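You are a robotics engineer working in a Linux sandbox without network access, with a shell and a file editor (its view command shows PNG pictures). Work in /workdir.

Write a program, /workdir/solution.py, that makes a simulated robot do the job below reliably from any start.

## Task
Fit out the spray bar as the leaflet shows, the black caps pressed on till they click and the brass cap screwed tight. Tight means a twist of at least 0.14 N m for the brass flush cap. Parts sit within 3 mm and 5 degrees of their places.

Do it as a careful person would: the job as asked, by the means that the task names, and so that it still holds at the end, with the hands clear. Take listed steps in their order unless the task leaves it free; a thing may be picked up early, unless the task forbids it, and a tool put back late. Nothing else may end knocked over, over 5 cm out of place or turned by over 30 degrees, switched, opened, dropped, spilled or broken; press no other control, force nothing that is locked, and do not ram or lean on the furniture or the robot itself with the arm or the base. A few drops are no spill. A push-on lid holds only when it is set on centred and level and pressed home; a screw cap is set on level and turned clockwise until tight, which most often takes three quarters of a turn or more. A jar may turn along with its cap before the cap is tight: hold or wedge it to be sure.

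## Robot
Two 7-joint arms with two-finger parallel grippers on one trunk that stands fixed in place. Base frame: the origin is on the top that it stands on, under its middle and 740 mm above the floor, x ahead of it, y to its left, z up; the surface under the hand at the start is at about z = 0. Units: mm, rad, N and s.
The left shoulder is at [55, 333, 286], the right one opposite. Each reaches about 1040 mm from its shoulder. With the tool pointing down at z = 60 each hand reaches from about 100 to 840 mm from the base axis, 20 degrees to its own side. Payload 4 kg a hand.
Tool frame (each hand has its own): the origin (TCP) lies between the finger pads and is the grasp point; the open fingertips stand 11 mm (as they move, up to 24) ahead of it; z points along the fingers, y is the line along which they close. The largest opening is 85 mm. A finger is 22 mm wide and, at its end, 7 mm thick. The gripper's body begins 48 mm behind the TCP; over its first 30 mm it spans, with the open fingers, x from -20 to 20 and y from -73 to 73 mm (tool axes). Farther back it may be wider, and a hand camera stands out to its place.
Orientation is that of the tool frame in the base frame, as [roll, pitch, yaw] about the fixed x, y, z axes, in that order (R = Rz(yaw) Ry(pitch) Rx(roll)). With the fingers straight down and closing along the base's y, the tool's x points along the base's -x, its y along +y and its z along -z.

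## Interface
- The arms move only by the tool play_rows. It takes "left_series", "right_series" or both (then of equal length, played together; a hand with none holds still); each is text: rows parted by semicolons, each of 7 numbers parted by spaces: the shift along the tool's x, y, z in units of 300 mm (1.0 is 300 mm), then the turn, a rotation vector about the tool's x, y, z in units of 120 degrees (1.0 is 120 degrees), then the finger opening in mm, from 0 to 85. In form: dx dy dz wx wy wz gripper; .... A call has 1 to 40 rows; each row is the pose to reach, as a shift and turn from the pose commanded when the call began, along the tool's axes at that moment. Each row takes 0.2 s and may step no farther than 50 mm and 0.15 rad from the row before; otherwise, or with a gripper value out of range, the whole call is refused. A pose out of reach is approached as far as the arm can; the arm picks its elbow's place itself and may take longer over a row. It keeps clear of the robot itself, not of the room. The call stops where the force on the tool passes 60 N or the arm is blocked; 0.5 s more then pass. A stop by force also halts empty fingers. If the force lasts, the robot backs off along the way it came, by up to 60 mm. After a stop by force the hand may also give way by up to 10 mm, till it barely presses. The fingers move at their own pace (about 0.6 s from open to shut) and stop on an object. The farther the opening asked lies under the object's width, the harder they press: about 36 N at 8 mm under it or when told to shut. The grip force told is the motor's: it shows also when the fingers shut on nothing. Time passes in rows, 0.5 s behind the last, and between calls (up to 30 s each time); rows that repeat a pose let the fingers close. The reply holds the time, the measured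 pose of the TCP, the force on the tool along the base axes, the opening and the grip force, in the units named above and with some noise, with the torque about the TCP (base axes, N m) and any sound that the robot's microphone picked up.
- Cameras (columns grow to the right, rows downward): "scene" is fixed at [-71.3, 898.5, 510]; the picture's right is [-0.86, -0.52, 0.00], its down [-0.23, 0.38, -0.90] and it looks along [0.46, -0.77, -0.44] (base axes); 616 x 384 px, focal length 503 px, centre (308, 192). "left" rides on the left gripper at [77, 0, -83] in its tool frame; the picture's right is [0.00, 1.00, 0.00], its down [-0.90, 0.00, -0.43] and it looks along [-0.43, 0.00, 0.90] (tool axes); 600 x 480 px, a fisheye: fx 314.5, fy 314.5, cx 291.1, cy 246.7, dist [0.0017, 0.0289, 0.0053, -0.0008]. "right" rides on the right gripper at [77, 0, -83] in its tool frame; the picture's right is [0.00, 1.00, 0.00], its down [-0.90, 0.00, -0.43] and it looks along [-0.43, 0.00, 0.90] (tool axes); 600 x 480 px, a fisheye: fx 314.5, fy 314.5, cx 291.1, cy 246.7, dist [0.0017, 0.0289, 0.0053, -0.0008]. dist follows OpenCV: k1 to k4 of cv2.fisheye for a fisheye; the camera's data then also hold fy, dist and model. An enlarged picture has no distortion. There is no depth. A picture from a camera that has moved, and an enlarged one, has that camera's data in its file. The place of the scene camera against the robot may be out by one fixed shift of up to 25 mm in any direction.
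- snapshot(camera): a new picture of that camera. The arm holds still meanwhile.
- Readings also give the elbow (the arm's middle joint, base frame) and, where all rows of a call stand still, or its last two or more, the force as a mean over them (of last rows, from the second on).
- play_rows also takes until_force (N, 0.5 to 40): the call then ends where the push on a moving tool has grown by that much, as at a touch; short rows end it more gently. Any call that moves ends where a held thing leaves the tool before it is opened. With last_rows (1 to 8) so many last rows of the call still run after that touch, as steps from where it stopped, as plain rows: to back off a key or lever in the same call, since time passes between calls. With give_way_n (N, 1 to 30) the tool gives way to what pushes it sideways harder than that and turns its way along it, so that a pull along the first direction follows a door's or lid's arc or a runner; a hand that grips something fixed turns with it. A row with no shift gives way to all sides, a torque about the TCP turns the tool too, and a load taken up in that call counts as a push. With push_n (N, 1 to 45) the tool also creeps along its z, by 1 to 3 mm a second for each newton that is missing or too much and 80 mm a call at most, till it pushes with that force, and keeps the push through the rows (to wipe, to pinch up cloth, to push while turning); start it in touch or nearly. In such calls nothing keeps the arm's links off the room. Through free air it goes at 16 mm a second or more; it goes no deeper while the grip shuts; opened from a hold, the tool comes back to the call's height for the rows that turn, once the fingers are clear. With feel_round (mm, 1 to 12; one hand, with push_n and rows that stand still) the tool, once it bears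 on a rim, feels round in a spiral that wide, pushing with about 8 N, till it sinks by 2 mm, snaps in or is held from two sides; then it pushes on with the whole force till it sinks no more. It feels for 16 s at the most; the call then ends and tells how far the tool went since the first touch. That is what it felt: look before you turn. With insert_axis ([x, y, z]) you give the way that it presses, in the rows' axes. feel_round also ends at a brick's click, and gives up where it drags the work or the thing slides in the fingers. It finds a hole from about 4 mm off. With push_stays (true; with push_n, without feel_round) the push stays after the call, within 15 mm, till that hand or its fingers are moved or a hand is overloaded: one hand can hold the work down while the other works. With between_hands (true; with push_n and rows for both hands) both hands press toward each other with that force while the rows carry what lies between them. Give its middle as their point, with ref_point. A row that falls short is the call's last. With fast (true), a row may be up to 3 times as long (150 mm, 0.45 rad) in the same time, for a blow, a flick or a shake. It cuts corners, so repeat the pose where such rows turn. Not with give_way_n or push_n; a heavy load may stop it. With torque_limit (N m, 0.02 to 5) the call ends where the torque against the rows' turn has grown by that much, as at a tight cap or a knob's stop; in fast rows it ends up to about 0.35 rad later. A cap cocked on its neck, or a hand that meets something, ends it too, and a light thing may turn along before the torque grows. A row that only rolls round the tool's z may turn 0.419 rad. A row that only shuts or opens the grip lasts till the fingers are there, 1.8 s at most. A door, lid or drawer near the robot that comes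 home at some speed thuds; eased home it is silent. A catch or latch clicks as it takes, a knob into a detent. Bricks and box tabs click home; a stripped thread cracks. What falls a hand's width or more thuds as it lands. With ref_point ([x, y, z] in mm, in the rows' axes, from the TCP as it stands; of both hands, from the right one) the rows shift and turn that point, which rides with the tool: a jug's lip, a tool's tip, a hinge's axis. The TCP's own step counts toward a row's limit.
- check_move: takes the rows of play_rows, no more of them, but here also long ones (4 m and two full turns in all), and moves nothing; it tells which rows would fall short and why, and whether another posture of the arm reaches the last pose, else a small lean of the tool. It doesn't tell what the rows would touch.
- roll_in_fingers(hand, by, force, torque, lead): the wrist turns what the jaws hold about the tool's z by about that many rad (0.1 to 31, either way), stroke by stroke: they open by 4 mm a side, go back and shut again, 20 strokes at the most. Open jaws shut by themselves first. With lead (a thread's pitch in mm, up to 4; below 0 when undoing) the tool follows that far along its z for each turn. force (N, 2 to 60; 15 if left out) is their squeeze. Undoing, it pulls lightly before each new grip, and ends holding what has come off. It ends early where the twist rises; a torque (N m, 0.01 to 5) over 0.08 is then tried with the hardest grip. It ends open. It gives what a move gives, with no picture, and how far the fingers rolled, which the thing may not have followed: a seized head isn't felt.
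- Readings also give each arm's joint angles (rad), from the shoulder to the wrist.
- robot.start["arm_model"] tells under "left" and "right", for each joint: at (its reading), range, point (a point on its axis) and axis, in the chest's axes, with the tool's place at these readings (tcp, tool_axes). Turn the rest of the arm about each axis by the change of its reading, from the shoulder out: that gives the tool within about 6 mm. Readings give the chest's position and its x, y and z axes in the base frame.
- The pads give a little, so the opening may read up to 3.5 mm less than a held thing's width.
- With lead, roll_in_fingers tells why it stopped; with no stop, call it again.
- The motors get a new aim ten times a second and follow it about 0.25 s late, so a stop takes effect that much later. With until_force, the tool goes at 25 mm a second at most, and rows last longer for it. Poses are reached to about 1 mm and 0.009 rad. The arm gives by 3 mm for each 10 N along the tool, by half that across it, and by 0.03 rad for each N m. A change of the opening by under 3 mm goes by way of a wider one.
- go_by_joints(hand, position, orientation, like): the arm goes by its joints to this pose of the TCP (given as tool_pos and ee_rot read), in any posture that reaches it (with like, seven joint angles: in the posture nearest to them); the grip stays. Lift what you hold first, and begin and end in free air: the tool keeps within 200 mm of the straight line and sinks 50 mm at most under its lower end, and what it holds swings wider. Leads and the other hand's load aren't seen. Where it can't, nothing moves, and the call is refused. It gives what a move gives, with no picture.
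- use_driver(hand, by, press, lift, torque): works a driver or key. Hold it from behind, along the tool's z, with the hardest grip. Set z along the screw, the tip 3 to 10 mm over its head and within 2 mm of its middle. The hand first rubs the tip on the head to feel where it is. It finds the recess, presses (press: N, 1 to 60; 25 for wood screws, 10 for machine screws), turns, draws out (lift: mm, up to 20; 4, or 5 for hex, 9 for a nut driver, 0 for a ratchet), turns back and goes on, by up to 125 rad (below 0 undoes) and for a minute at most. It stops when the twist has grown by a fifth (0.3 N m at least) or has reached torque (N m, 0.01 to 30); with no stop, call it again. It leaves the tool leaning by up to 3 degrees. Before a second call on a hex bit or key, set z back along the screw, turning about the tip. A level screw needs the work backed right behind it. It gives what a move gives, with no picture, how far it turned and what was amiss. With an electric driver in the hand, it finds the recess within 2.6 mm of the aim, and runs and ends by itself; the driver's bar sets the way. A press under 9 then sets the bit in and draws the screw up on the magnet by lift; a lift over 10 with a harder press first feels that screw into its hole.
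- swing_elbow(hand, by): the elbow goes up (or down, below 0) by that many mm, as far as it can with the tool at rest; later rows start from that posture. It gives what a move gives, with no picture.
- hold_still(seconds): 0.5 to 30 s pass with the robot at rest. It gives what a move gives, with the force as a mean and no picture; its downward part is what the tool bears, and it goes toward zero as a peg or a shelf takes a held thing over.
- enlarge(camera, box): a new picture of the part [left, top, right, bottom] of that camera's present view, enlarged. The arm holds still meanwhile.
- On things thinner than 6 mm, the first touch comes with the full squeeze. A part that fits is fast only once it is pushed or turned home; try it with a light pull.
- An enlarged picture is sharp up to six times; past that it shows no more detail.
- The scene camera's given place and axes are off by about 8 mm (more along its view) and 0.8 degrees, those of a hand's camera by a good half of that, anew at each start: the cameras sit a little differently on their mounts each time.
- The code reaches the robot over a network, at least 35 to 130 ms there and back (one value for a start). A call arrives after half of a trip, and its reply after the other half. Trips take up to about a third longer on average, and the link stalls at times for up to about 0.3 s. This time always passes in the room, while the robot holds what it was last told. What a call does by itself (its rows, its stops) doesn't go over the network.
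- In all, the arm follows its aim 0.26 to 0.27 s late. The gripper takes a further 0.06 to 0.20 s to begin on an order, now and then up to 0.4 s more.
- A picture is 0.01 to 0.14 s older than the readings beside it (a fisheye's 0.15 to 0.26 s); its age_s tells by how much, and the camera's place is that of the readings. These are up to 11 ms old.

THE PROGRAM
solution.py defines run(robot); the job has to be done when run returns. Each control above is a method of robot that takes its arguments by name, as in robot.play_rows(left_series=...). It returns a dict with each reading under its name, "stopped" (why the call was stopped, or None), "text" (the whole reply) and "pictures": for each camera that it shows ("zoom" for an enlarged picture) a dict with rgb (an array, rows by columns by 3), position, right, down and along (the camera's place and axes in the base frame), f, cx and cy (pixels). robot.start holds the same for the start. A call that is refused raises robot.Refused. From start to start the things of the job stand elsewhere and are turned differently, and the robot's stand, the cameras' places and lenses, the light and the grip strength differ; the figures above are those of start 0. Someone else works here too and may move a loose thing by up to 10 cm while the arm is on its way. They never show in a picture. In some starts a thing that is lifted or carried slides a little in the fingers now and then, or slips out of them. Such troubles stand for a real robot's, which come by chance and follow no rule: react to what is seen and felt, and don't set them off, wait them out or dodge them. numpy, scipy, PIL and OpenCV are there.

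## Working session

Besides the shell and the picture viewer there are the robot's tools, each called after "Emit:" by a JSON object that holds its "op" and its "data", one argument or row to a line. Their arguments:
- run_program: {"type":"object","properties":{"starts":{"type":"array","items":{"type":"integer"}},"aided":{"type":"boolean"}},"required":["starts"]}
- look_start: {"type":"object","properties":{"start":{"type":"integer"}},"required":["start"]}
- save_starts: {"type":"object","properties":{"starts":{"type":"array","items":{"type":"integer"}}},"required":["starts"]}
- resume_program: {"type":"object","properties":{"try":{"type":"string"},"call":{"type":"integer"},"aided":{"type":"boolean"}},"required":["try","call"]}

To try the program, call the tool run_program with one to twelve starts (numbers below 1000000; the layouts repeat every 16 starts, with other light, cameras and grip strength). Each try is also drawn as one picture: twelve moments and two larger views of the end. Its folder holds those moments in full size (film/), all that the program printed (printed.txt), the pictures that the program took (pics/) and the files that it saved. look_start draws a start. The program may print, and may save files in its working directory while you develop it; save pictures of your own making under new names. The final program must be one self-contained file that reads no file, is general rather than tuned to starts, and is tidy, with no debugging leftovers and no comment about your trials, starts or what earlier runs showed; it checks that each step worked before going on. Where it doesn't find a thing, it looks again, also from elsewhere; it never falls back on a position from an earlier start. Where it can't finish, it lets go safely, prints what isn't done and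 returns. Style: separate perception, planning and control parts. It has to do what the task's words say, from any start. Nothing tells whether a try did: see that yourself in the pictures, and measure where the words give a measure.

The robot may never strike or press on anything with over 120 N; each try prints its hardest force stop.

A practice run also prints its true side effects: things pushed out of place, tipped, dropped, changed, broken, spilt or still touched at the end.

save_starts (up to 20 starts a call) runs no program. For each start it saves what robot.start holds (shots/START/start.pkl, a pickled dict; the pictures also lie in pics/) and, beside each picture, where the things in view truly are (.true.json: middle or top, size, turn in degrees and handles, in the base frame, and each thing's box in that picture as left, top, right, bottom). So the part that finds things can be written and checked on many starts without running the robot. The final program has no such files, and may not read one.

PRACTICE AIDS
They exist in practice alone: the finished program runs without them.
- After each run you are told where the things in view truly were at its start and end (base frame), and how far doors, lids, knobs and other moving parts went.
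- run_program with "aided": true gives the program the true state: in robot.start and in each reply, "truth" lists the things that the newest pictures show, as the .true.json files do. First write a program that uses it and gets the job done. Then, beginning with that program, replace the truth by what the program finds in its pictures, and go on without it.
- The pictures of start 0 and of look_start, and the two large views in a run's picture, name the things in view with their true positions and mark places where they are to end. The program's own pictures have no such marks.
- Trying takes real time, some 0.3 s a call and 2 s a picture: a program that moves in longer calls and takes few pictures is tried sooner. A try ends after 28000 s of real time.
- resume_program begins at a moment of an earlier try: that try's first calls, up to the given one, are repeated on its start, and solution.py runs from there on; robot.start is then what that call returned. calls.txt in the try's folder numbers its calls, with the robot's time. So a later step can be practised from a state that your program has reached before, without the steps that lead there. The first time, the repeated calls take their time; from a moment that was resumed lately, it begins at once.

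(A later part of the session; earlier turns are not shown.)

```bash
cd /workdir; sed -n 520,740p src/4_control.py
```

```text
    def pick(self, part, view, ports):
        """Grips the part and finds how it sits in the fingers. A grasp counts as failed until it holds."""
        task, part = self.approach(part, view, ports)
        arm, grasp, square = task.arm, task.grasp, is_square(task.grasp.held)
        pose = grasp_on(grasp, part)
        above = pose.shifted(grasp.way_out * (OVER_GRASP - 6))
        arm.move(line(arm.pose, above) + line(above, pose, 5), until_force=5)
        arm.set_grip(0.0)
        if abs(arm.width - grasp.width) > HOLD_TOLERANCE if square else arm.width < 8:
            arm.set_grip(grasp.opening)
            raise Trouble(f"the fingers missed the {part.kind}")
        self.failed_grasps.pop()
        del self.scene.loose[part]
        arm.held, arm.held_width = arm.pose.to_tool(part), grasp.width if square else arm.width
        if square:
            view = arm.look_at(part.middle, 28)
            part, arm.held_excess = gauge_held_part(view, arm.pose.to_room(centred(arm.pose.to_tool(part))))
            arm.held = centred(arm.pose.to_tool(part))
        return task

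    def check_held(self, arm):
        """Looks at the held part. Tells whether it has swung in the fingers."""
        view = arm.look_at(arm.pose.to_room(arm.held).middle, 28)
        expected = arm.pose.to_room(arm.held)
        part = follow_held_part(view, expected, arm.held_excess)
        if part is None:
            raise Trouble(f"the {expected.kind} does not sit in the fingers as it should")
        arm.held = centred(arm.pose.to_tool(part))
        return part.axis @ expected.axis < np.cos(0.12)

    def put_down(self, arm, ports=()):
        """Puts the held part down on a free place, from where it can be taken to one of the ports."""
        for laying in islice(layings(arm.hand, arm.held, arm.held_width, arm.pose, self.scene, ports), 6):
            way = self.find_way(arm, laying.pose.raised(OVER_GRASP + 15), [laying.pose])
            if way is not None:
                arm.move(way)
                arm.play(line(arm.pose, laying.pose.raised(-1), 4), until_force=4)
                part = arm.pose.to_room(arm.held)
                arm.let_go(arm.held_width + 12)
                self.scene.loose[part] = 5.0
                arm.rise(60)
                return
        raise Trouble(f"no place to put the {arm.held.kind} down")

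    def place(self, arm, ports):
        """Carries the held part to one of the ports and seats it."""
        placing = self.carry(arm, ports)
        clicked = self.seat(arm, placing)
        if arm.held.shape is QUICK_CAP and not clicked:
            self.press_home(arm)
        self.leave(arm, placing.port)

    def leave(self, arm, port):
        """Lets go of a part that has been seated, and checks it."""
        part = self.book(arm, arm.held.kind, port)
        arm.let_go(arm.held_width + 9)
        arm.rise(50)
        self.check_port(arm, port, arm.look_at(part.middle, 32))

    def book(self, arm, kind, port):
        self.scene.fitted[port].append(self.scene.bars[arm.hand].seated(kind, port))
        self.searches = 0
        return self.scene.fitted[port][-1]

    def carry(self, arm, ports):
        """Brings the held part upright over a port, with its place in the fingers known."""
        for _ in range(4):
            for placing in islice(placings(arm.hand, arm.held, arm.held_width, arm.pose, self.scene, ports), 8):
                goal = over_entry(placing.pose, arm.held)
                way = self.find_way(arm, goal, [placing.pose], low_routes(arm.pose, goal, arm.held, self.scene.bar))
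                if way is not None:
                    break
            else:
                raise Trouble(f"no way to bring the {arm.held.kind} on to a port")
            arm.move(way)
            if not self.check_held(arm):
                return placing
        raise Trouble(f"the {arm.held.kind} keeps swinging in the fingers")

    def seat(self, arm, placing):
        """Lowers the held part on to its seat, feeling for it where it catches. Tells whether it clicked."""
        seat, bar = SEATS[arm.held.shape], self.scene.bars[arm.hand]

        def aim(z):
            return Pose.putting(arm.held.foot, bar.port(placing.port, z), placing.pose.yaw, swing(arm.held))

        def height():
            return arm.pose.to_room(arm.held).foot[2]

        def lower(start):
            end = start.raised(seat.rest - 2 - height())
            return arm.play(line(arm.pose, start, 3) + line(start, end, 3), until_force=9)

        def feel():
            down = (-UP @ arm.pose.rotation).round(4).tolist()
            return arm.play([arm.pose] * 2, push_n=9, feel_round=3, insert_axis=down)

        for _ in range(3):
            arm.line_up(aim(seat.entry + 2.5))
            for action in (lambda: lower(aim(height())), feel, lambda: lower(arm.pose), feel):
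                reply = action()
                if height() < catching_height(arm.held, arm.held_width):
                    return has_clicked(reply)
            arm.rise(seat.clear + OVER_ENTRY - height())
            self.check_held(arm)
        raise Trouble(f"the {arm.held.kind} would not go on to port {placing.port + 1}")

    @staticmethod
    def press_home(arm):
        """Presses the held cap down till it clicks, or till it withstands a light pull."""
        for push in (22, 30, 38):
            reply = arm.play(line(arm.pose, arm.pose.raised(-push / AXIAL_STIFFNESS), 2), until_force=push)
            if has_clicked(reply):
                return
            pulled = arm.pose.raised(max(arm.read("force")[2], 0) / AXIAL_STIFFNESS + 2)
            arm.play(line(arm.pose, pulled, 1) + [pulled] * 2)
            if arm.read("force")[2] < -3:
                return
        raise Trouble("the black cap did not click")

    def check_port(self, arm, port, view, highest=None):
        """Checks the top part on a port, with a second look before it is given up as loose."""
        part = self.scene.bars[arm.hand].seated(self.scene.fitted[port][-1].kind, port)
        highest = highest or SEATS[part.shape].rest
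        fit = fit_on_port(view, part)
        yaws = arm.pose.yaw + np.radians([-70, 70, -110, 110, 180])
        if not is_seated(fit, highest) and \
                self.travel_to_any(arm, viewpoints(arm.hand, part.middle, arm.pose, self.scene.solids(), 70, 0, yaws)):
            fit = fit_on_port(arm.look_at(part.middle, 32), part)
        if not is_seated(fit, highest):
            self.scene.fitted[port].pop()
            if fit.quality > 0.1:
                self.scene.loose[fit.part] = SURE
            raise Trouble(f"the {part.kind} does not sit on port {port + 1}")

    def inspect(self):
        """Looks once more at all the parts of a step."""
        arm = self.active
        for ports in ((3, 4), (0, 1, 2)):
            point = self.scene.bar.port(np.mean(ports), 75)
            if not self.travel_to_any(arm, viewpoints(arm.hand, point, arm.pose, self.scene.solids(), 80, 10)):
                raise Trouble("no view of the bar")
            view = arm.look_at(point, 70)
            for port in ports:
                self.check_port(arm, port, view)

    # ---- The brass cap ----

    def fit_flush_cap(self):
        """Sets the brass cap on, screws it tight and sees that it has gone right down."""
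        self.do_step(STEPS[-1])
        arm, start = self.reach_flush_cap()
        twist = self.screw(arm, start)
        arm.rise(50)
        cap = self.scene.fitted[FLUSH_PORT][-1]
        self.check_port(arm, FLUSH_PORT, arm.look_at(cap.middle, 32), SEATS[FLUSH_CAP].home)
        if twist < SURE_TWIST:
            raise Trouble("the brass cap did not come tight")
        self.twist = twist

    def reach_flush_cap(self):
        """Brings open fingers round the brass cap. Returns the arm and the pose at which a stroke starts."""
        for arm in (self.active, self.active.other):
            for start in screwing_poses(arm.hand, self.scene):
                self.use(arm).grip = SCREWING_OPENING
                stroke = [start] + line(start, Pose(start.position, start.yaw - STROKE))
                way = self.find_way(arm, start.raised(40), stroke)
                if way is not None:
                    arm.move(way)
                    arm.move(line(arm.pose, start, 5), until_force=5)
                    return arm, start
        raise Trouble("no way to turn the brass cap")

    def screw(self, arm, start):
        """Runs the cap down with a light grip and, where that meets resistance or has long met none,
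        goes on slowly with the hardest. Returns the twist that the cap has borne."""
        firmly, twist = False, 0.0
        for stroke in range(self.MOST_STROKES):
            arm.set_grip(0.0 if firmly else 2 * FLUSH_CAP.radius - 5)
            if abs(arm.width - 2 * FLUSH_CAP.radius) > HOLD_TOLERANCE:
                self.scene.fitted[FLUSH_PORT].clear()
                raise Trouble("the brass cap is not between the fingers")
            if firmly:
                twist, firmly = arm.twist_up_to(AIMED_TWIST), False
            else:
                reply = arm.play(rolled(arm.pose.raised(-0.7), STROKE, 0.25), torque_limit=0.08)
                firmly = bool(reply["stopped"]) or stroke > self.MOST_STROKES / 2
            arm.set_grip(SCREWING_OPENING)
            if twist >= SURE_TWIST:
                break
            arm.move(rolled(arm.pose.at_height(start.position[2]), wrap(arm.pose.yaw - start.yaw), 0.4))
        return twist

    def withdraw(self):
        """Leaves both hands empty and clear of the work."""
        arm = self.active
        if arm is not None:
            try:
                self.free(arm)
                self.park(arm)
            except (Trouble, self.robot.Refused) as trouble:
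                print(f"While withdrawing: {trouble}")


def run(robot):
    job = Job(robot)
    try:
        job.run()
    except (GiveUp, Trouble, robot.Refused) as reason:
        print(f"Stopping: {reason}.")
    job.withdraw()
    missing = job.unfinished()
    if missing:
        print("Not done: " + ", ".join(missing) + ".")
    else:
        print(f"The spray bar is fitted out; the brass cap took a twist of {job.twist:.2f} N m.")
```

```bash
cd /workdir; cat src/3_planning.py | sed -n 1,330p
```

```text
# ======================================================================================
# Planning: reach, clear ways, holds on a part and poses to look from
# ======================================================================================

UPPER_ARM, FOREARM, WRIST = 421.0, 314.0, 309.5
POINTING_DOWN = np.diag([-1.0, 1.0, -1.0])
ROW_SHIFT, ROW_TURN = 45.0, 0.13
MOST_LEAN = np.radians(68)


class Pose:
    """A pose of the tool. With no lean it points down; a positive lean lifts the camera's side."""

    def __init__(self, position, yaw, lean=0.0, roll=0.0):
        self.position, self.angles = np.array(position, float), np.array([yaw, lean, roll], float)
        self.yaw, self.lean = yaw, lean
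        self.rotation = Rotation.from_euler("ZYX", self.angles).as_matrix() @ POINTING_DOWN
        self.wrist = self.position - self.rotation[:, 2] * WRIST

    @classmethod
    def of(cls, position, rotation):
        return cls(position, *Rotation.from_matrix(rotation @ POINTING_DOWN).as_euler("ZYX"))

    @classmethod
    def putting(cls, tool_point, point, yaw, lean=0.0):
        """The pose that brings a point of the tool frame to a point of the room."""
        return cls(point - cls(point, yaw, lean).rotation @ tool_point, yaw, lean)

    def shifted(self, shift):
        return Pose(self.position + shift, *self.angles)

    def raised(self, by):
        return self.shifted(UP * by)

    def at_height(self, z):
        return self.raised(z - self.position[2])

    def angle_to(self, other):
        return Rotation.from_matrix(self.rotation.T @ other.rotation).magnitude()

    def to_room(self, part):
        return part.moved(self.rotation, self.position)

    def to_tool(self, part):
        return part.moved(self.rotation.T, -self.position @ self.rotation)


def cheapest(options, surcharge):
    """Yields the options (cost, thing) by cost plus surcharge, working out few of the surcharges."""
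    ready = []
    for order, (cost, thing) in enumerate(sorted(options, key=lambda option: option[0])):
        while ready and ready[0][0] <= cost:
            yield heapq.heappop(ready)[2]
        extra = surcharge(thing)
        if np.isfinite(extra):
            heapq.heappush(ready, (cost + extra, order, thing))
    while ready:
        yield heapq.heappop(ready)[2]


# ---- Reach ----

Posture = namedtuple("Posture", "span bearing bend pitch twist forearm")


def posture(hand, pose):
    """The arm with its elbow up: its span and bearing from shoulder to wrist; the wrist's bend and how
    much of it is downward, for below 0 the wrist may flip; the hand's twist, which is 0 at the stop
    of the last joint; and the way that the forearm points."""
    reach = pose.wrist - SHOULDERS[hand]
    span, bearing = np.linalg.norm(reach), bearing_of(reach)
    inner = np.arccos(np.clip((span ** 2 + FOREARM ** 2 - UPPER_ARM ** 2) / (2 * span * FOREARM), -1, 1))
    slope = np.arcsin(reach[2] / span) - inner
    forearm, across = level(bearing) * np.cos(slope) + UP * np.sin(slope), level(bearing + np.pi / 2)
    x, y, z = pose.rotation.T
    pitch = np.cross(forearm, z) @ across
    hinge = np.cross(forearm, z) * np.sign(pitch) + 0.3 * across
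    bend, twist = np.arccos(np.clip(forearm @ z, -1, 1)), np.arctan2(-hinge @ x, hinge @ y)
    return Posture(span, bearing, bend, pitch, twist, forearm)


def slack(hand, pose):
    """How far the pose is from the arm's limits: below 0 is out of reach, 1 is at ease."""
    span, bearing, bend, _, twist, _ = posture(hand, pose)
    return min((span - 246) / 40, (725 - span) / 50, (2.0 - bend) / 0.3, (abs(twist) - 0.15) / 0.5,
               (2.5 - SIDE[hand] * bearing) / 0.6, (1.8 + SIDE[hand] * bearing) / 0.5, 1.0)


def strain(hand, *poses, least_slack=0.12):
    """The cost of working at these poses."""
    least = min(slack(hand, pose) for pose in poses)
    if least < least_slack:
        return np.inf
    flipping = 4 * max(0.0, 0.25 - min(posture(hand, pose).pitch for pose in poses))
    crossing_over = max(0.0, -SIDE[hand] * poses[0].wrist[1] - 150) / 200
    return 0.8 * (1 - least) ** 2 + flipping + crossing_over


def wound_yaw(hand, pose):
    """The pose's yaw, with the whole turns that keep the last joint within its range."""
    _, bearing, _, _, twist, _ = posture(hand, pose)
    near = bearing + SIDE[hand] * (SIDE[hand] * twist % (2 * np.pi))
    return near + wrap(pose.yaw - near)


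def remoteness(a, b):
    """About how far the hand's body moves between two poses."""
    return np.linalg.norm(a.position - b.position) + 100 * a.angle_to(b)


def turning(hand, start, goal):
    return abs(wound_yaw(hand, goal) - wound_yaw(hand, start))


def hand_for(point, busy):
    """The hand on the point's side; near the middle, the one that is busy already."""
    return busy if abs(point[1]) < 130 else "left" if point[1] > 0 else "right"


# ---- Clearance ----

def skin(block, spacing):
    """Points on the faces of a block given by its corners."""
    points = []
    for a, b, c in block[ConvexHull(block).simplices]:
        count = int(max(np.linalg.norm(b - a), np.linalg.norm(c - a), np.linalg.norm(c - b)) / spacing) + 1
        shares = [(i, j) for i in range(count + 1) for j in range(count + 1 - i)]
        points.append(a + np.array(shares) / count @ [b - a, c - a])
    points = np.vstack([block] + points)
    return points[np.unique(np.round(points / (0.6 * spacing)), axis=0, return_index=True)[1]]


@lru_cache(maxsize=None)
def hand_skin(opening):
    return np.vstack([skin(block, 8) for block in finger_blocks(opening)] + [skin(block, 22) for block in HAND_BLOCKS])


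def tool_skin(opening, held=None):
    points = hand_skin(round(opening))
    return points if held is None else np.vstack([points, held.solid.vertices])


FOREARM_SKIN = lathe([(46, -back) for back in range(0, 270, 30)] + [(60, -280), (60, -340)], 10)


def clearance(hand, pose, points, solids, enough=15.0):
    """The gap between the solids and the forearm or points of the tool frame; far below 0 if these reach the table."""
    points = points @ pose.rotation.T + pose.position
    if points[:, 2].min() < 0.3:
        return -10.0
    points = np.vstack([points, FOREARM_SKIN @ frame_along(posture(hand, pose).forearm).T + pose.wrist])
    gap, low, high = enough, points.min(0) - enough, points.max(0) + enough
    for solid in solids:
        if (solid.low < high).all() and (solid.high > low).all():
            near = points[points[:, 2] < solid.high[2] + enough]
            near = near[((near > solid.low - enough) & (near < solid.high + enough)).all(1)]
            if len(near):
                gap = min(gap, solid.distance(near).min())
    return gap


def effort(hand, poses, openings, solids, least_gap, least_slack=0.12):
    """The cost of reaching the poses and of how closely the hand passes things there."""
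    cost, gap = strain(hand, *poses, least_slack=least_slack), np.inf
    for pose, opening in product(poses, openings) if np.isfinite(cost) else ():
        gap = min(gap, clearance(hand, pose, tool_skin(opening), solids))
        if gap < least_gap:
            return np.inf
    return cost + crowding(gap - least_gap)


def crowding(spare):
    return np.inf if spare < 0 else 1.2 * max(0.0, 1 - spare / 9) ** 2


# ---- Ways ----

def in_rows(curve, shift=ROW_SHIFT):
    """Poses along a curve, a function of 0..1, spaced closely enough to be played as rows."""
    coarse = [curve(s) for s in np.linspace(0, 1, 9)]
    steps = [max(np.linalg.norm(b.position - a.position) / shift, a.angle_to(b) / ROW_TURN)
             for a, b in zip(coarse, coarse[1:])]
    count = max(1, int(np.ceil(8 * max(steps))))
    return [curve(i / count) for i in range(1, count + 1)]


def line(start, goal, shift=ROW_SHIFT, whole_turn=None):
    """The straight way, turning the short way unless the yaw's whole change is given."""
    change = wrap(goal.angles - start.angles)
    if whole_turn is not None:
        change[0] = whole_turn
    return in_rows(lambda s: Pose(start.position + s * (goal.position - start.position),
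                                  *(start.angles + s * change)), shift)


def rolled(start, angle, step):
    """The start, and poses that roll the tool about its own axis from there."""
    angles = np.linspace(0, angle, int(np.ceil(abs(angle) / step)) + 1)
    return [Pose.of(start.position, start.rotation @ about_z(a)) for a in angles]


def beeline(hand, start, goal):
    return line(start, goal, whole_turn=wound_yaw(hand, goal) - wound_yaw(hand, start))


def arc(hand, start, goal, upright=False):
    """The way on which the wrist swings round the shoulder; if upright, with no lean in its middle half."""
    def polar(pose):
        x, y, _ = pose.wrist - SHOULDERS[hand]
        return np.r_[np.hypot(x, y), np.arctan2(y, x), pose.position[2], wound_yaw(hand, pose), pose.angles[1:]]

    first, last = polar(start), polar(goal)

    def curve(s):
        radius, bearing, z, *angles = first + s * (last - first)
        if upright:
            angles[1] = start.lean * max(1 - 4 * s, 0) + goal.lean * max(4 * s - 3, 0)
        wrist = SHOULDERS[hand] + radius * level(bearing)
        return Pose(wrist + Pose(wrist, *angles).rotation[:, 2] * WRIST, *angles).at_height(z)

    return in_rows(curve)


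def plain_ways(hand, start, goal, points, solids):
    """Yields clear ways within reach, the low and straight ones first. They pass things more
    closely than usual only over the start and the goal, and no more closely than these do."""
    ends = [(pose.position[:2], clearance(hand, pose, points, solids)) for pose in (start, goal)]
    ease = min(slack(hand, start), slack(hand, goal), 0.1) - 0.02
    pitch = min(posture(hand, start).pitch, posture(hand, goal).pitch, 0.2) - 0.08

    def is_clear(pose):
        least = min(gap + 0.1 * np.linalg.norm(pose.position[:2] - spot) for spot, gap in ends)
        return clearance(hand, pose, points, solids) > min(least, 13.0) - 1.0

    routes = [beeline, arc] + ([partial(arc, upright=True)] if max(abs(start.lean), abs(goal.lean)) > 0.3 else [])
    top = max(start.position[2], goal.position[2])
    for height in (None, top, top + 6, top + 25, top + 60, top + 110, top + 170, max(top + 10, 360.0)):
        first, last = (start, goal) if height is None else (start.at_height(height), goal.at_height(height))
        for route in routes:
            way = route(hand, first, last)
            if first.position[2] > start.position[2] + 1:
                way = line(start, first, 35) + way
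            if last.position[2] > goal.position[2] + 1:
                way = way + [last] + line(last, goal, 35)
            if all(slack(hand, pose) > ease and posture(hand, pose).pitch > pitch for pose in way) and \
                    all(is_clear(pose) for pose in with_halves([start] + way)):
                yield way


def ways(hand, start, goal, points, solids, routes=()):
    """Yields the lowest of the ways by the routes, each a list of poses to pass; then the plain
    ways; and last those that go round by a pose beside the start or the goal."""
    def is_free(stop, least_gap=13.0):
        return slack(hand, stop) > 0.15 and clearance(hand, stop, points, solids) > least_gap - 1

    def through(stops):
        way = []
        for a, b in zip([start] + stops, stops + [goal]):
            leg = next(plain_ways(hand, a, b, points, solids), None)
            if leg is None:
                return
            way += leg
        yield way

    by_routes = [way for stops in routes if all(map(is_free, stops)) for way in through(stops)]
    yield from sorted(by_routes, key=lambda way: sum(pose.position[2] - start.position[2] + 10 for pose in way))[:1]
    yield from plain_ways(hand, start, goal, points, solids)
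    detours = [(end, end.shifted(reach * level(bearing) + 20 * UP))
               for reach in (100, 240) for end in (start, goal) for bearing in np.arange(8) * np.pi / 4]
    detours = [stop for end, stop in detours if is_free(stop, max(13.0, clearance(hand, end, points, solids)))]
    detours.sort(key=lambda stop: sum(np.linalg.norm(stop.position - end.position) for end in (start, goal)))
    for stop in detours[:12]:
        yield from through([stop])


def with_halves(way):
    for a, b in zip(way, way[1:]):
        yield Pose((a.position + b.position) / 2, *(a.angles + wrap(b.angles - a.angles) / 2))
        yield b


# ---- Holding a part and putting it down ----

Grasp = namedtuple("Grasp", "hand pose held width opening way_out")
Placing = namedtuple("Placing", "pose port")
OVER_GRASP, OVER_ENTRY, CARRYING_HEIGHT, BESIDE_BAR = 35.0, 10.0, 45.0, 75.0


def swing(held):
    """The lean of the tool at which a held part stands upright."""
    return np.arctan2(held.axis[0], -held.axis[2])


def centred(held):
    """A part in the tool frame as the shut pads leave it: midway between them."""
    return Part(held.kind, held.foot * [1, 0, 1], held.axis * [1, 0, 1])


def is_square(held):
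    """Whether a held part lies flat between the pads, not askew."""
    return abs(held.axis[1]) < 0.05


def free_length(held, width):
    """How far a held part's foot stands out from between the pads."""
    heights = np.arange(0, held.shape.length, 0.1)
    x, _, z = (held.foot + heights[:, None] * held.axis).T
    return heights[((np.abs(x) <= PAD_HALF_WIDTH) & (z <= fingertip(width))).argmax()]


def catching_height(held, width):
    """The height of its foot at which a held part can be let go. Pads that hold a tip by its
    flange stop on the strainer, and the tip has to drop the rest of the way."""
    seat = SEATS[held.shape]
    return seat.entry - 1.5 if held.shape is TIP and free_length(held, width) < 6 else seat.caught


def lay_pads(kind, lean, axis, band, aside, direct):
    """How the pads best lie on a band of a resting part, whose axis is given in the tool frame:
    the cost and the part in that frame, or None. A direct grip leaves the part's foot free."""
    radius, low, high = band
    shape, tip, up = SHAPES[kind], fingertip(2 * radius), Pose(UP, 0, lean).rotation[2]
    middles = corners(np.arange(-12, 12.1, 0.5), (0,), tip + np.arange(-20, 6.1, 0.5))
    feet = middles - axis * (low + high) / 2

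    def depth_on_pads(heights, offsets):
        marks = feet[:, None] + (axis * heights[:, None] + np.cross([0, 1, 0], axis) * offsets[:, None])
        return np.minimum(PAD_HALF_WIDTH - np.abs(marks[..., 0]), tip - marks[..., 2])
```

```bash
cd /workdir; ls runs | tail -20; for r in 024_start204 032_start1020 019_start103; do echo == $r; grep -n -B6 -A3 "did not get there: out of reach" runs/$r/log.txt | cut -c1-260 | head -30; done
```

```text
033_start1028
033_start1029
033_start1030
033_start1031
033_start1032
033_start1034
034_start2000
034_start2001
034_start2002
034_start2003
034_start2004
034_start2005
034_start2006
034_start2007
034_start2010
034_start2011
034_start2012
034_start2014
035_start2004
035_start2007
== 024_start204
397-313   t=374.3 play r 1  [ 324.4 -232.6   81.4] [134.7   0.   -0.1] F [0.1, 0.2, 0.3] T [-0.03, 0.0, -0.02] w 39.8 0.0 q [ 0.7  0.4  0.4  2.4 -0.4  0.5 -0.7] 
398-314   t=375.3 play r 2  [ 324.1 -231.9  126.9] [134.8   0.   -0.2] F [0.0, 0.2, -0.8] T [-0.01, -0.01, 0.0] w 39.8 0.0 q [ 0.8  0.3  0.5  2.3 -0.2  0.6 -0.9] 
399-315     enlarge {'camera': 'right', 'box': [228, 201, 350, 322]}
400-      fit_on_port Fit(part=black cap[ 324.3 -232.7   53.3][-0.  0.  1.], quality=0.7160106897354126) 0.1s
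401-> examine (black cap[332.3  -6.3   0. ][0. 0. 1.], 'right')
402-317   t=377.4 play r 6  [337.6 -29.2 151.1] [134.8   0.3   0.2] F [-1.1, 0.0, -0.1] T [-0.03, 0.0, -0.01] w 50.5 0.1 q [ 1.2  0.4  0.5  1.9 -0.2  0.9 -1.4] {'right hand out of reach, approached as far as the arm can': 'row 5 (row 5: the arm would meet the 
403:!! Trying again: the right hand did not get there: out of reach
404-318   t=378.4 play r 1  [338.  -30.  150.9] [134.8   0.3   0.1] F [-0.1, 0.0, 0.0] T [0.01, 0.01, 0.01] w 56.4 0.0 q [ 1.2  0.4  0.5  1.9 -0.2  0.9 -1.4] 
405-319   t=382.0 play r 4  [337.6 -30.7 231.3] [134.8   0.3   0. ] F [0.7, 0.1, 0.3] T [-0.06, -0.02, 0.01] w 56.4 0.1 q [ 0.3  0.4 -0.7  1.7  0.3  1.1 -1.9] 
406-320     snapshot {'camera': 'right'}
== 032_start1020
405-319   t=440.5 play r 2  [ 326.3 -234.1  126.8] [135.3  -0.9  -0.5] F [-0.4, 0.9, -0.6] T [-0.02, 0.0, -0.01] w 39.9 0.1 q [ 0.9  0.3  0.7  2.3 -0.4  0.7 -0.7] 
406-320     enlarge {'camera': 'right', 'box': [237, 213, 357, 332]}
407-      fit_on_port Fit(part=black cap[ 323.9 -232.6   53.2][0.01 0.01 1.  ], quality=0.7378717660903931) 0.1s
408-321   t=442.3 swin r 1 {'by': 200} [ 326.3 -233.9  126.6] [135.3  -0.9  -0.3] F [0.5, 0.6, -0.8] T [-0.02, -0.01, 0.0] w 39.9 0.1 q [ 0.6  0.3  0.4  2.3 -0.2  0.6 -0.9] {'right hand out of reach, approached as far as the arm can': 'row 1'}
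409-> examine (black cap[333.  -6.   0.][0. 0. 1.], 'right')
410-323   t=444.1 play r 6  [338.  -29.5 150.2] [135.2  -0.2   0.1] F [0.1, 0.5, -0.7] T [0.03, 0.0, 0.0] w 50.5 0.1 q [ 1.   0.4  0.3  1.9 -0.2  0.9 -1.4] {'right hand out of reach, approached as far as the arm can': 'row 5 (row 5: the arm would meet the othe
411:!! Trying again: the right hand did not get there: out of reach
412-324   t=445.1 play r 1  [338.2 -29.7 150.5] [135.2  -0.3   0. ] F [0.2, -0.3, -0.2] T [-0.02, 0.0, 0.0] w 56.5 0.0 q [ 1.   0.4  0.3  1.9 -0.2  0.9 -1.4] 
413-325   t=448.8 play r 4  [337.2 -31.8 231. ] [135.2  -0.3  -0.1] F [0.5, -1.1, 0.0] T [0.04, -0.01, 0.0] w 56.5 0.0 q [ 0.2  0.4 -0.8  1.7  0.4  1.1 -1.9] 
414-326     snapshot {'camera': 'right'}
== 019_start103
424-347   t=497.8 play r 13  [ 372.1 -447.   381.7] [-89.9  -0.1   0. ] F [0.2, -0.1, -1.0] T [0.02, 0.01, 0.01] w 50.1 0.0 q [-0.3  0.   0.1  1.6 -0.   1.5  1.9] 
425-< plan ('left', Grasp(hand='left', pose=[ 16.4 -60.5  28.1][102. -12.   0.], held=red tip[ -5.3 -12.5  17.7][0.05 0.97 0.25], width=np.float64(26.877027845385495), opening=np.float64(40.8770278453855)), Placing(pose=[ 210.2 -141.1   28. ][270. -12.   0.], 
426-349   t=503.2 play l 23  [ 11.4 -63.8  65.2] [101.7 -12.2   0.2] F [-0.7, -0.3, 0.1] T [0.01, 0.0, -0.02] w 40.6 0.1 q [ 1.7  0.7  0.1  1.8 -0.1  0.9 -0.2] 
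427-350     enlarge {'camera': 'left', 'box': [224, 192, 356, 323]}
428-      locate Fit(part=red tip[ 28.2 -48.4  11.9][-0.95 -0.2  -0.26], quality=0.9051348567008972) 0.2s
429-351   t=504.4 play l 8 {'until_force': 5} [ 13.8 -62.1  63.1] [101.7 -12.2   0.3] F [0.4, 0.6, 0.6] T [0.01, 0.01, 0.01] w 40.6 0.2 q [ 1.7  0.7  0.1  1.8 -0.1  0.9 -0.2] {'left hand out of reach, approached as far as the arm can': "row 1 (row 1: the arm w
430:!! Trying again: the left hand did not get there: out of reach
431-352   t=505.5 play l 1  [ 13.7 -62.2  63.1] [101.7 -12.2   0.3] F [0.1, -0.1, -0.6] T [0.01, -0.01, 0.02] w 46.8 0.1 q [ 1.7  0.7  0.1  1.8 -0.1  0.9 -0.2] 
432-353   t=506.9 play l 4  [ 13.4 -64.9 148.6] [101.7 -12.1   0.3] F [-0.9, -0.1, 0.0] T [-0.03, 0.0, 0.01] w 46.8 0.1 q [ 1.7  0.5  0.1  1.7 -0.1  1.1 -0.2] 
433-354   t=508.4 play l 4  [ 14.6 -62.2 229.9] [101.7 -12.1   0.3] F [-0.2, -0.1, 0.1] T [-0.01, 0.01, -0.02] w 46.8 0.2 q [ 1.7  0.4  0.1  1.6 -0.1  1.3 -0.2] 
--
470-391   t=573.8 play r 13  [ 367.4 -442.5  379.8] [-90.1   0.   -0. ] F [1.1, 0.1, 0.5] T [0.0, 0.03, 0.01] w 50.1 0.0 q [-0.4  0.  -0.   1.6  0.   1.5  1.9] 
471-< plan ('left', Grasp(hand='left', pose=[ 16.1 -60.5  28.1][102. -12.   0.], held=red tip[ -5.3 -12.5  17.7][0.05 0.97 0.25], width=np.float64(26.877072235690793), opening=np.float64(40.87707223569079)), Placing(pose=[ 210.2 -141.1   28. ][270. -12.   0.],
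472-393   t=579.2 play l 23  [ 17.2 -63.4  63.2] [101.8 -11.9  -0.2] F [0.3, -0.9, -0.6] T [0.02, 0.01, 0.01] w 41.4 0.1 q [ 1.5  0.7 -0.2  1.8  0.1  0.9 -0.3] 
473-394     enlarge {'camera': 'left', 'box': [237, 195, 369, 328]}
474-      locate Fit(part=red tip[ 27.8 -48.5  11.9][-0.95 -0.2  -0.26], quality=0.9157596230506897) 0.2s
475-395   t=580.4 play l 8 {'until_force': 5} [ 17.4 -63.2  62.4] [101.8 -11.9  -0.1] F [-0.1, 0.0, 0.0] T [0.01, 0.0, -0.01] w 41.4 0.2 q [ 1.5  0.7 -0.2  1.8  0.1  0.9 -0.3] {'left hand out of reach, approached as far as the arm can': "row 1 (row 1: the arm 
476:!! Trying again: the left hand did not get there: out of reach
477-396   t=581.5 play l 1  [ 17.4 -63.2  62.4] [101.8 -11.9  -0.1] F [-0.1, 0.0, 0.3] T [0.0, 0.02, -0.01] w 47.5 0.1 q [ 1.5  0.7 -0.2  1.8  0.1  0.9 -0.3] 
478-397   t=582.9 play l 4  [ 17.6 -63.  148.1] [101.8 -11.8  -0.1] F [0.0, -0.3, 0.5] T [0.02, -0.03, 0.0] w 47.5 0.1 q [ 1.5  0.5 -0.2  1.7  0.   1.1 -0.3] 
479-398   t=584.4 play l 4  [ 16.5 -62.8 228.4] [101.8 -11.8  -0.1] F [0.6, 0.4, -0.2] T [0.04, -0.01, 0.01] w 47.5 0.1 q [ 1.5  0.4 -0.2  1.6  0.   1.3 -0.3] 
--
524-441   t=661.2 play r 13  [ 372.3 -442.3  383.2] [-90.1   0.    0.1] F [-0.9, 0.7, -0.9] T [-0.01, -0.01, 0.0] w 49.9 0.0 q [-0.3  0.   0.   1.6 -0.   1.5  1.9] 
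525-< plan ('left', Grasp(hand='left', pose=[ 16.3 -60.3  28.1][102. -12.   0.], held=red tip[ -5.3 -12.5  17.7][0.05 0.97 0.25], width=np.float64(26.87714225853102), opening=np.float64(40.87714225853102)), Placing(pose=[ 210.2 -141.1   28. ][270. -12.   0.], 
526-443   t=667.4 play l 23  [ 15.2 -63.9  67.3] [102.  -12.3  -0. ] F [0.0, 0.1, 0.3] T [0.0, 0.01, 0.01] w 40.6 0.0 q [ 1.5  0.7 -0.1  1.8  0.   0.9 -0.3] 
527-444     enlarge {'camera': 'left', 'box': [233, 191, 363, 321]}
528-      locate Fit(part=red tip[ 27.7 -48.6  11.9][-0.95 -0.2  -0.26], quality=0.9280330538749695) 0.2s
529-445   t=668.6 play l 8 {'until_force': 5} [ 15.3 -63.8  67.1] [102.  -12.3  -0. ] F [0.5, 0.0, -0.6] T [0.0, 0.02, -0.01] w 40.6 0.1 q [ 1.5  0.7 -0.1  1.8  0.   0.9 -0.3] {'left hand out of reach, approached as far as the arm can': "row 1 (row 1: the arm 
530:!! Trying again: the left hand did not get there: out of reach
531-446   t=669.7 play l 1  [ 15.2 -63.9  67.1] [102.  -12.3  -0. ] F [-0.3, -0.2, -0.7] T [0.03, 0.01, 0.04] w 46.3 0.2 q [ 1.5  0.7 -0.1  1.8  0.   0.9 -0.3] 
```

```bash
cd /workdir; cat runs/034_start2004/printed.txt | head -30; tail -8 runs/034_start2004/calls.txt | cut -c1-400
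```

```text
Trying again: the strainer slipped out of the fingers
Trying again: the right hand did not get there: out of reach
While withdrawing: the right hand did not get there: out of reach
The spray bar is fitted out; the brass cap took a twist of 0.26 N m.
575 717.9 s play_rows
576 719.1 s play_rows
577 719.1 s enlarge
578 720.2 s play_rows
579 720.9 s play_rows
580 724.1 s swing_elbow
581 724.1 s check_move
582 727.0 s play_rows
```

```bash
cd /workdir; grep -h "right hand out of reach" runs/024_start204/log.txt runs/032_start1020/log.txt runs/035_start2004/log.txt | sed 's/.*{/{/' | cut -c1-400 | sort | uniq -c | head; grep -n " l [0-9]" runs/032_start1020/log.txt | tail -3 | cut -c1-250; sed -n 330,625p src/3_planning.py
```

```text
     11 {'right hand out of reach, approached as far as the arm can': 'row 1'}
      2 {'right hand out of reach, approached as far as the arm can': 'row 5 (row 5: the arm would meet the other arm; short by 18.0 mm and 0.0 rad)'}
528:421   t=559.3 play l 7  [ 337.2 -222.1  151.6] [95.3 11.8  0.3] F [0.2, 0.1, -0.1] T [0.0, 0.01, 0.05] w 38.5 0.0 q [ 1.2  0.7  0.2  1.3 -0.3  0.9  0.6] 
532:424   t=561.2 play l 4  [ 257.4 -155.8  154.5] [95.3  0.1 -0.3] F [-0.3, 0.6, 0.7] T [0.04, 0.02, 0.0] w 38.5 0.0 q [ 1.4  0.6  0.3  1.5 -0.2  1.1  0.4] 
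539:427   t=564.3 play l 9  [312.9 116.5 380.1] [90.1 -0.3 -0. ] F [-0.4, -0.6, 0.3] T [0.02, -0.01, 0.0] w 38.5 0.0 q [ 1.1  0.   0.4  1.6 -0.   1.5  0.9] 
        return np.minimum(PAD_HALF_WIDTH - np.abs(marks[..., 0]), tip - marks[..., 2])

    heights = np.linspace(low, high, 19)
    contact = (depth_on_pads(heights, 0 * heights) >= 2).mean(1) * (high - low)
    shallow = np.maximum(4.5 - depth_on_pads(heights, 0 * heights).max(1), 0)
    pad_corners = corners((-PAD_HALF_WIDTH, PAD_HALF_WIDTH), (0,), (tip,))[None] - feet[:, None]
    overhang = np.maximum(low - (pad_corners @ axis).min(1), 0)
    floor = (Part(kind, np.zeros(3), axis).surface @ up).min()
    allowed = (contact >= min(4.0, 0.95 * (high - low))) & ((pad_corners @ up).min(1) > floor + 1.4)
    for wide, height in shape.profile[shape.profile[:, 0] > radius + 1]:
        offsets = np.linspace(-1, 1, 9) * np.sqrt(wide ** 2 - radius ** 2)
        allowed &= depth_on_pads(np.full(9, height), offsets).max(1) < -1.5
    if direct:
        allowed &= depth_on_pads(np.linspace(0, 2.3, 5), np.zeros(5)).max(1) < 0
    if not allowed.any():
        return None
    off_centre = 0.03 * np.abs(middles[:, 0] - aside) + 0.04 * abs(aside)
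    cost = 0.04 * (13 - contact) + 0.4 * shallow + 0.06 * overhang + off_centre
    best = np.where(allowed, cost, np.inf).argmin()
    return cost[best], Part(kind, feet[best], axis)


def stands_straight(part):
    return abs(part.axis[2]) > np.cos(0.03)


@lru_cache(maxsize=None)
def holds(kind, tilt, direct):
    """Grips on a part that tilts so far from upright towards the tool's heading, each as
    (cost, the tool's lean, the part in the tool frame, its width)."""
    shape, found = SHAPES[kind], []
    for lean in np.radians(np.arange(-40, 61, 10)):
        axis = (level(0) * np.sin(tilt) + UP * np.cos(tilt)) @ Pose(UP, 0, lean).rotation
        leans = np.abs([lean, np.arctan2(axis[0], -axis[2])])
        if direct and leans[1] > MOST_LEAN:
            continue
        for band in shape.bands + ([] if direct else shape.spare_bands):
            for aside in (0, -5, 5):
                laid = lay_pads(kind, lean, axis, band, aside, direct)
                if laid is not None and not any(np.allclose(laid[1].foot, grip[2].foot) for grip in found):
                    found.append((laid[0] + 0.3 * leans.sum() + 0.6 * leans @ leans, lean, laid[1], 2 * band[0]))
    return found


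def square_grips(part, heading, direct):
    """Yields (cost, pose, held part, width) with the pads flat on the part. Direct ones let it be stood upright."""
    if stands_straight(part):
        yaws = np.radians(np.arange(0, 360, 15)) + heading
    else:
        yaws = bearing_of(part.axis) + np.array([0, np.pi])
    for yaw in yaws:
        tilt = round(np.arctan2(part.axis @ level(yaw), part.axis[2]), 2)
        for cost, lean, held, width in holds(part.kind, tilt, direct):
            yield cost, Pose.putting(held.middle, part.middle, yaw, lean), held, width


def skew_grips(part):
    """Yields the like for pinches across a lying part's corners, which serve only to get it out of a tight spot."""
    body = part.surface
    for skew in np.radians(np.r_[20:161:10, 200:341:10]) if abs(part.axis[2]) < 0.5 else ():
        yaw = bearing_of(part.axis) + skew
        closing = level(yaw + np.pi / 2)
        ends = body[[(body @ closing).argmin(), (body @ closing).argmax()]]
        width = (ends[1] - ends[0]) @ closing
        for lean, aside in product(np.radians([0, -12, 12, -25, 25, -38, 38, 52]), range(-9, 10, 3)):
            tip = ends.mean(0) + aside * level(yaw)
            tip[2] = part.lowest() + 2.0 + PAD_HALF_WIDTH * abs(np.sin(lean))
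            pose = Pose.putting(UP * fingertip(width), tip, yaw, lean)
            x, _, z = ((ends - pose.position) @ pose.rotation).T
            bite = min(PAD_HALF_WIDTH - np.abs(x).max(), fingertip(width) - z.max())
            if bite > 0.5:
                yield abs(np.cos(skew)) + abs(lean) + 0.2 * max(4 - bite, 0), pose, pose.to_tool(part), width


def grasps(part, grips, poses_now, busy, solids, failed):
    """Yields the grips that either hand can take, the best first, but none like those that have failed.

    The hand comes and goes straight up or, if it leans, along its fingers. The pads may go as deep
    into a solid as the part seems to, for the thing itself can't be there.
    """
    least_gap = np.clip(1 + min(solid.distance(part.surface).min() for solid in solids), -2.5, 0.5)
    options = [(cost + tight + slanting + 0.4 * (hand != busy), Grasp(hand, pose, held, width, width + room, way_out))
               for cost, pose, held, width in grips for room, tight in ((14, 0), (7, 0.3)) for hand in SIDE
               for way_out, slanting in [(UP, 0), (-pose.rotation[:, 2], 0.6)][:1 + (abs(pose.lean) > 0.3)]]

    def surcharge(grasp):
        poses = [backed_off(grasp, by) for by in (0, OVER_GRASP, 80)]
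        cost = effort(grasp.hand, poses, (grasp.opening, grasp.width), solids, least_gap)
        if np.isinf(cost):
            return cost
        if least_gap < 0.5:
            points = tool_skin(grasp.opening)
            behind_pads = points[points[:, 2] < fingertip(grasp.opening) - PAD_LENGTH]
            cost += crowding(min(clearance(grasp.hand, pose, behind_pads, solids) for pose in poses) - 0.5)
        line_of_sight = np.linspace(grasp.held.middle, CAMERA_PLACE, 16)[4:]
        hidden = clearance(grasp.hand, grasp.pose, line_of_sight, solids) < 6
        return cost + 0.8 * hidden + 0.05 * turning(grasp.hand, poses_now[grasp.hand], grasp.pose)

    return (grasp for grasp in cheapest(options, surcharge) if not any(is_like(grasp, other) for other in failed))


def backed_off(grasp, by):
    return grasp.pose.shifted(grasp.way_out * by)


def is_like(grasp, other):
    near = np.linalg.norm(grasp.pose.position - other.pose.position) < 12
    return grasp.hand == other.hand and near and grasp.pose.angle_to(other.pose) < 0.3


def grasp_on(grasp, part):
    """The grasp's pose, moved on to the part as it has now been located."""
    yaw = grasp.pose.yaw
    if not stands_straight(part):
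        yaw += wrap(2 * (bearing_of(part.axis) - bearing_of(grasp.pose.to_room(grasp.held).axis))) / 2
    return Pose.putting(grasp.held.middle, part.middle, yaw, grasp.pose.lean)


def over_entry(pose, held):
    """The pose from which the held part is lowered on to its seat."""
    seat = SEATS[held.shape]
    return pose.raised(seat.clear - seat.rest + OVER_ENTRY)


def low_routes(start, goal, held, bar):
    """Routes to a port: the straight one, and those that keep a held part low along a side of the bar,
    so that it can't fall far if it slips."""
    across, routes = level(bar.bearing + np.pi / 2), [[]]
    offset, height = (start.to_room(held).foot - bar.origin) @ across, goal.to_room(held).foot[2]
    for lane in (-BESIDE_BAR, BESIDE_BAR):
        beside_port = goal.shifted(across * lane + UP * (CARRYING_HEIGHT - height))
        routes += [[beside_port], [start.shifted(across * (lane - offset)), beside_port]]
    return routes


def placings(hand, held, width, now, scene, ports, but_part=None, ahead=False):
    """Yields ways to set a held part on one of the ports, best with the fingers either side of the bar.
    Planning ahead, it leaves room for the part to sit a little differently in the fingers."""
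    bar, lean, options = scene.bars[hand], swing(held), []
    least_gap, least_slack = (2.0, 0.18) if ahead else (0.8, 0.05)
    for port in ports if abs(lean) < MOST_LEAN + 0.15 else ():
        for angle in np.radians(np.arange(0, 360, 15)):
            pose = Pose.putting(held.foot, bar.port(port, SEATS[held.shape].rest), bar.bearing + angle, lean)
            cost = 0.5 * abs(np.sin(angle)) + 0.04 * turning(hand, now, pose)
            options.append((cost + 0.001 * np.linalg.norm(pose.position - now.position), Placing(pose, port)))

    def surcharge(placing):
        poses = [placing.pose, over_entry(placing.pose, held), placing.pose.raised(70)]
        return effort(hand, poses, (width + 9,), scene.solids(but_part, placing.port), least_gap, least_slack)

    return cheapest(options, surcharge)


def direct_tasks(part, poses_now, busy, scene, ports, but_part, failed=()):
    """Yields grasps on the part, each with a placing on one of the ports."""
    hopeless = set()
    grips = square_grips(part, poses_now[busy].yaw, direct=True)
    for grasp in islice(grasps(part, grips, poses_now, busy, scene.solids(but_part), failed), 80):
        if (grasp.hand, grasp.held) not in hopeless:
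            onward = placings(grasp.hand, grasp.held, grasp.width, grasp.pose, scene, ports, but_part, ahead=True)
            placing = next(onward, None)
            if placing is None:
                hopeless.add((grasp.hand, grasp.held))
            else:
                yield grasp, placing


def free_spots(hand, near, scene, solids, count):
    """Places on the table with room around them, well apart, each with its cost."""
    spots = corners(np.arange(120, 661, 30), SIDE[hand] * np.arange(-150, 661, 30), (10,))
    reach = np.linalg.norm((spots - SHOULDERS[hand])[:, :2], axis=1)
    room = np.min([solid.distance(spots) for solid in solids], axis=0)
    if scene.table is not None:
        room = np.minimum(room, -scene.table.distance(spots) - 40)
    costs = 0.015 * np.maximum(100 - room, 0) + 0.001 * np.linalg.norm(spots - near, axis=1)
    costs[(reach < 280) | (reach > 620) | (room < 35)] = np.inf
    for _ in range(count):
        best = costs.argmin()
        if np.isfinite(costs[best]):
            yield costs[best], spots[best]
        costs[np.linalg.norm(spots - spots[best], axis=1) < 80] = np.inf


def layings(hand, held, width, now, scene, ports=(), but_part=None):
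    """Yields ways to put a held part down in a free place, upright if it can be. With ports, only
    those after which it can be taken straight to one of them."""
    solids, on_its_side = scene.solids(but_part), np.pi / 2 - held.shape.lying[0]
    leans = [(wrap(swing(held) + tilt), tilt != 0) for tilt in (0, on_its_side, -on_its_side)]
    options = []
    for lean, lying in leans if is_square(held) else [(now.lean, True)]:
        level_pose = Pose(np.zeros(3), 0, lean)
        laid = level_pose.to_room(held)
        under = max(laid.lowest() + 1 - (tool_skin(width) @ level_pose.rotation[2]).min(), 0)
        if abs(lean) > MOST_LEAN or under > (8 if lying else 2):
            continue
        for spot_cost, spot in free_spots(hand, now.position, scene, solids, 14):
            for yaw in np.radians(np.arange(0, 360, 30)):
                pose = Pose.putting(held.middle, np.r_[spot[:2], laid.middle[2] - laid.lowest()], yaw, lean)
                cost = spot_cost + 2 * lying + 0.1 * under + 0.05 * turning(hand, now, pose)
                options.append((cost, (Placing(pose.raised(under), None), pose.to_room(held))))

    def surcharge(option):
        placing, part = option
        cost = effort(hand, [placing.pose, placing.pose.raised(60)], (width + 12,), solids, 5)
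        for rolled_by in (-0.12, 0.12) if ports and np.isfinite(cost) else ():
            spin, poses = about_z(rolled_by), dict.fromkeys(SIDE, placing.pose)
            laid = part.moved(spin, part.middle - spin @ part.middle)
            grasp, onward = next(direct_tasks(laid, poses, hand, scene, ports, but_part), (None, None))
            if grasp is None:
                return np.inf
            cost += 0.5 * (strain(grasp.hand, grasp.pose) + strain(grasp.hand, onward.pose))
        return cost

    return (placing for placing, _ in cheapest(options, surcharge))


def tasks(part, poses_now, busy, scene, ports, failed=()):
    """Yields (grasp, placing): those that bring the part on to a port, then those that put it down in a better way."""
    yield from islice(direct_tasks(part, poses_now, busy, scene, ports, part, failed), 12)
    for grips in (square_grips(part, poses_now[busy].yaw, direct=False), skew_grips(part)):
        tried = set()
        for grasp in islice(grasps(part, grips, poses_now, busy, scene.solids(part), failed), 60):
            if (grasp.hand, grasp.held) not in tried and len(tried) < 10:
                tried.add((grasp.hand, grasp.held))
                placing = next(layings(grasp.hand, grasp.held, grasp.width, grasp.pose, scene, ports, part), None)
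                if placing is not None:
                    yield grasp, placing


STROKE, SCREWING_OPENING = 1.7, 2 * FLUSH_CAP.radius + 8


def screwing_poses(hand, scene):
    """Yields poses from which a clockwise stroke on the flush cap stays clear of its neighbour."""
    bar, options = scene.bars[hand], []
    for across in (bar.bearing, bar.bearing + np.pi):
        for off in np.radians([0, -8, 8]):
            z = SEATS[FLUSH_CAP].rest + 2 + fingertip(2 * FLUSH_CAP.radius)
            options.append((abs(off), Pose(bar.port(FLUSH_PORT, z), across + off + STROKE / 2)))
    solids = scene.solids(but_port=FLUSH_PORT)

    def surcharge(start):
        stroke = [Pose(start.position, start.yaw - angle) for angle in np.linspace(0, STROKE, 10)]
        if turning(hand, stroke[0], stroke[-1]) > np.pi:
            return np.inf
        return effort(hand, stroke, (SCREWING_OPENING,), solids, 1.0)

    return cheapest(options, surcharge)


# ---- Poses to look from ----

CRUISING_HEIGHT = 380.0


def home(hand, wall):
    """A high pose out of the other arm's way and well off the wall."""
    side = SIDE[hand]
    poses = [Pose(SHOULDERS[hand] + radius * level(side * bearing), side * np.pi / 2).at_height(CRUISING_HEIGHT)
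             for bearing in (0.35, 0, -0.35, -0.7) for radius in (330, 240)]
    return max(poses, key=lambda pose: clearance(hand, pose, tool_skin(85), wall, 60))


def survey_poses(hand, round_, wall):
    """High poses whose wide pictures cover this hand's half of the table; each round has others."""
    x, shift, turned = [(380, 0, 0.0), (270, 110, 0.5), (480, 50, -0.4)][round_ % 3]
    side, poses = SIDE[hand], []
    for y in (500, 260, 20):
        options = [Pose([x + forward, side * (y + shift), 340], side * (np.pi / 2 + turned))
                   for forward in (0, 50, -100)]
        poses += [pose for pose in options
                  if slack(hand, pose) > 0.2 and clearance(hand, pose, tool_skin(85), wall, 50) >= 50][:1]
    return poses


def viewpoints(hand, point, now, solids, height, over, yaws=None):
    """Yields poses from which the camera sees the point. It lies `height` ahead of the TCP and
    `over` towards the camera's side."""
    options = []
    for yaw in now.yaw + np.radians(np.arange(0, 360, 20)) if yaws is None else yaws:
        for lean in np.radians([0, -12, 12, -24, 24, -36, 36]):
            for share in (1.0, 0.5, 0.0):
                pose = Pose.putting(np.array([over * share, 0, height]), point, yaw, lean)
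                cost = 1.5 * abs(lean) + 0.5 * (1 - share) + 0.08 * turning(hand, now, pose)
                options.append((cost, pose))
    return cheapest(options, lambda pose: effort(hand, [pose], (85,), solids, 5))


def calibration_sights(bar):
    """What a hand looks at to calibrate its camera: (point, height, over, yaws), far and near,
    from across the bar and from both its ends."""
    spread = np.radians([0, -20, 20])
    across = np.r_[bar.bearing + np.pi / 2 + spread, bar.bearing - np.pi / 2 + spread]
    return [(bar.port(2.5), 190, 60, across), (bar.port(1.2), 50, 0, bar.bearing + spread),
            (bar.port(0.6), 70, 30, across), (bar.port(4.2), 70, 30, across),
            (bar.port(3.7), 50, 0, bar.bearing + np.pi + spread)]
```

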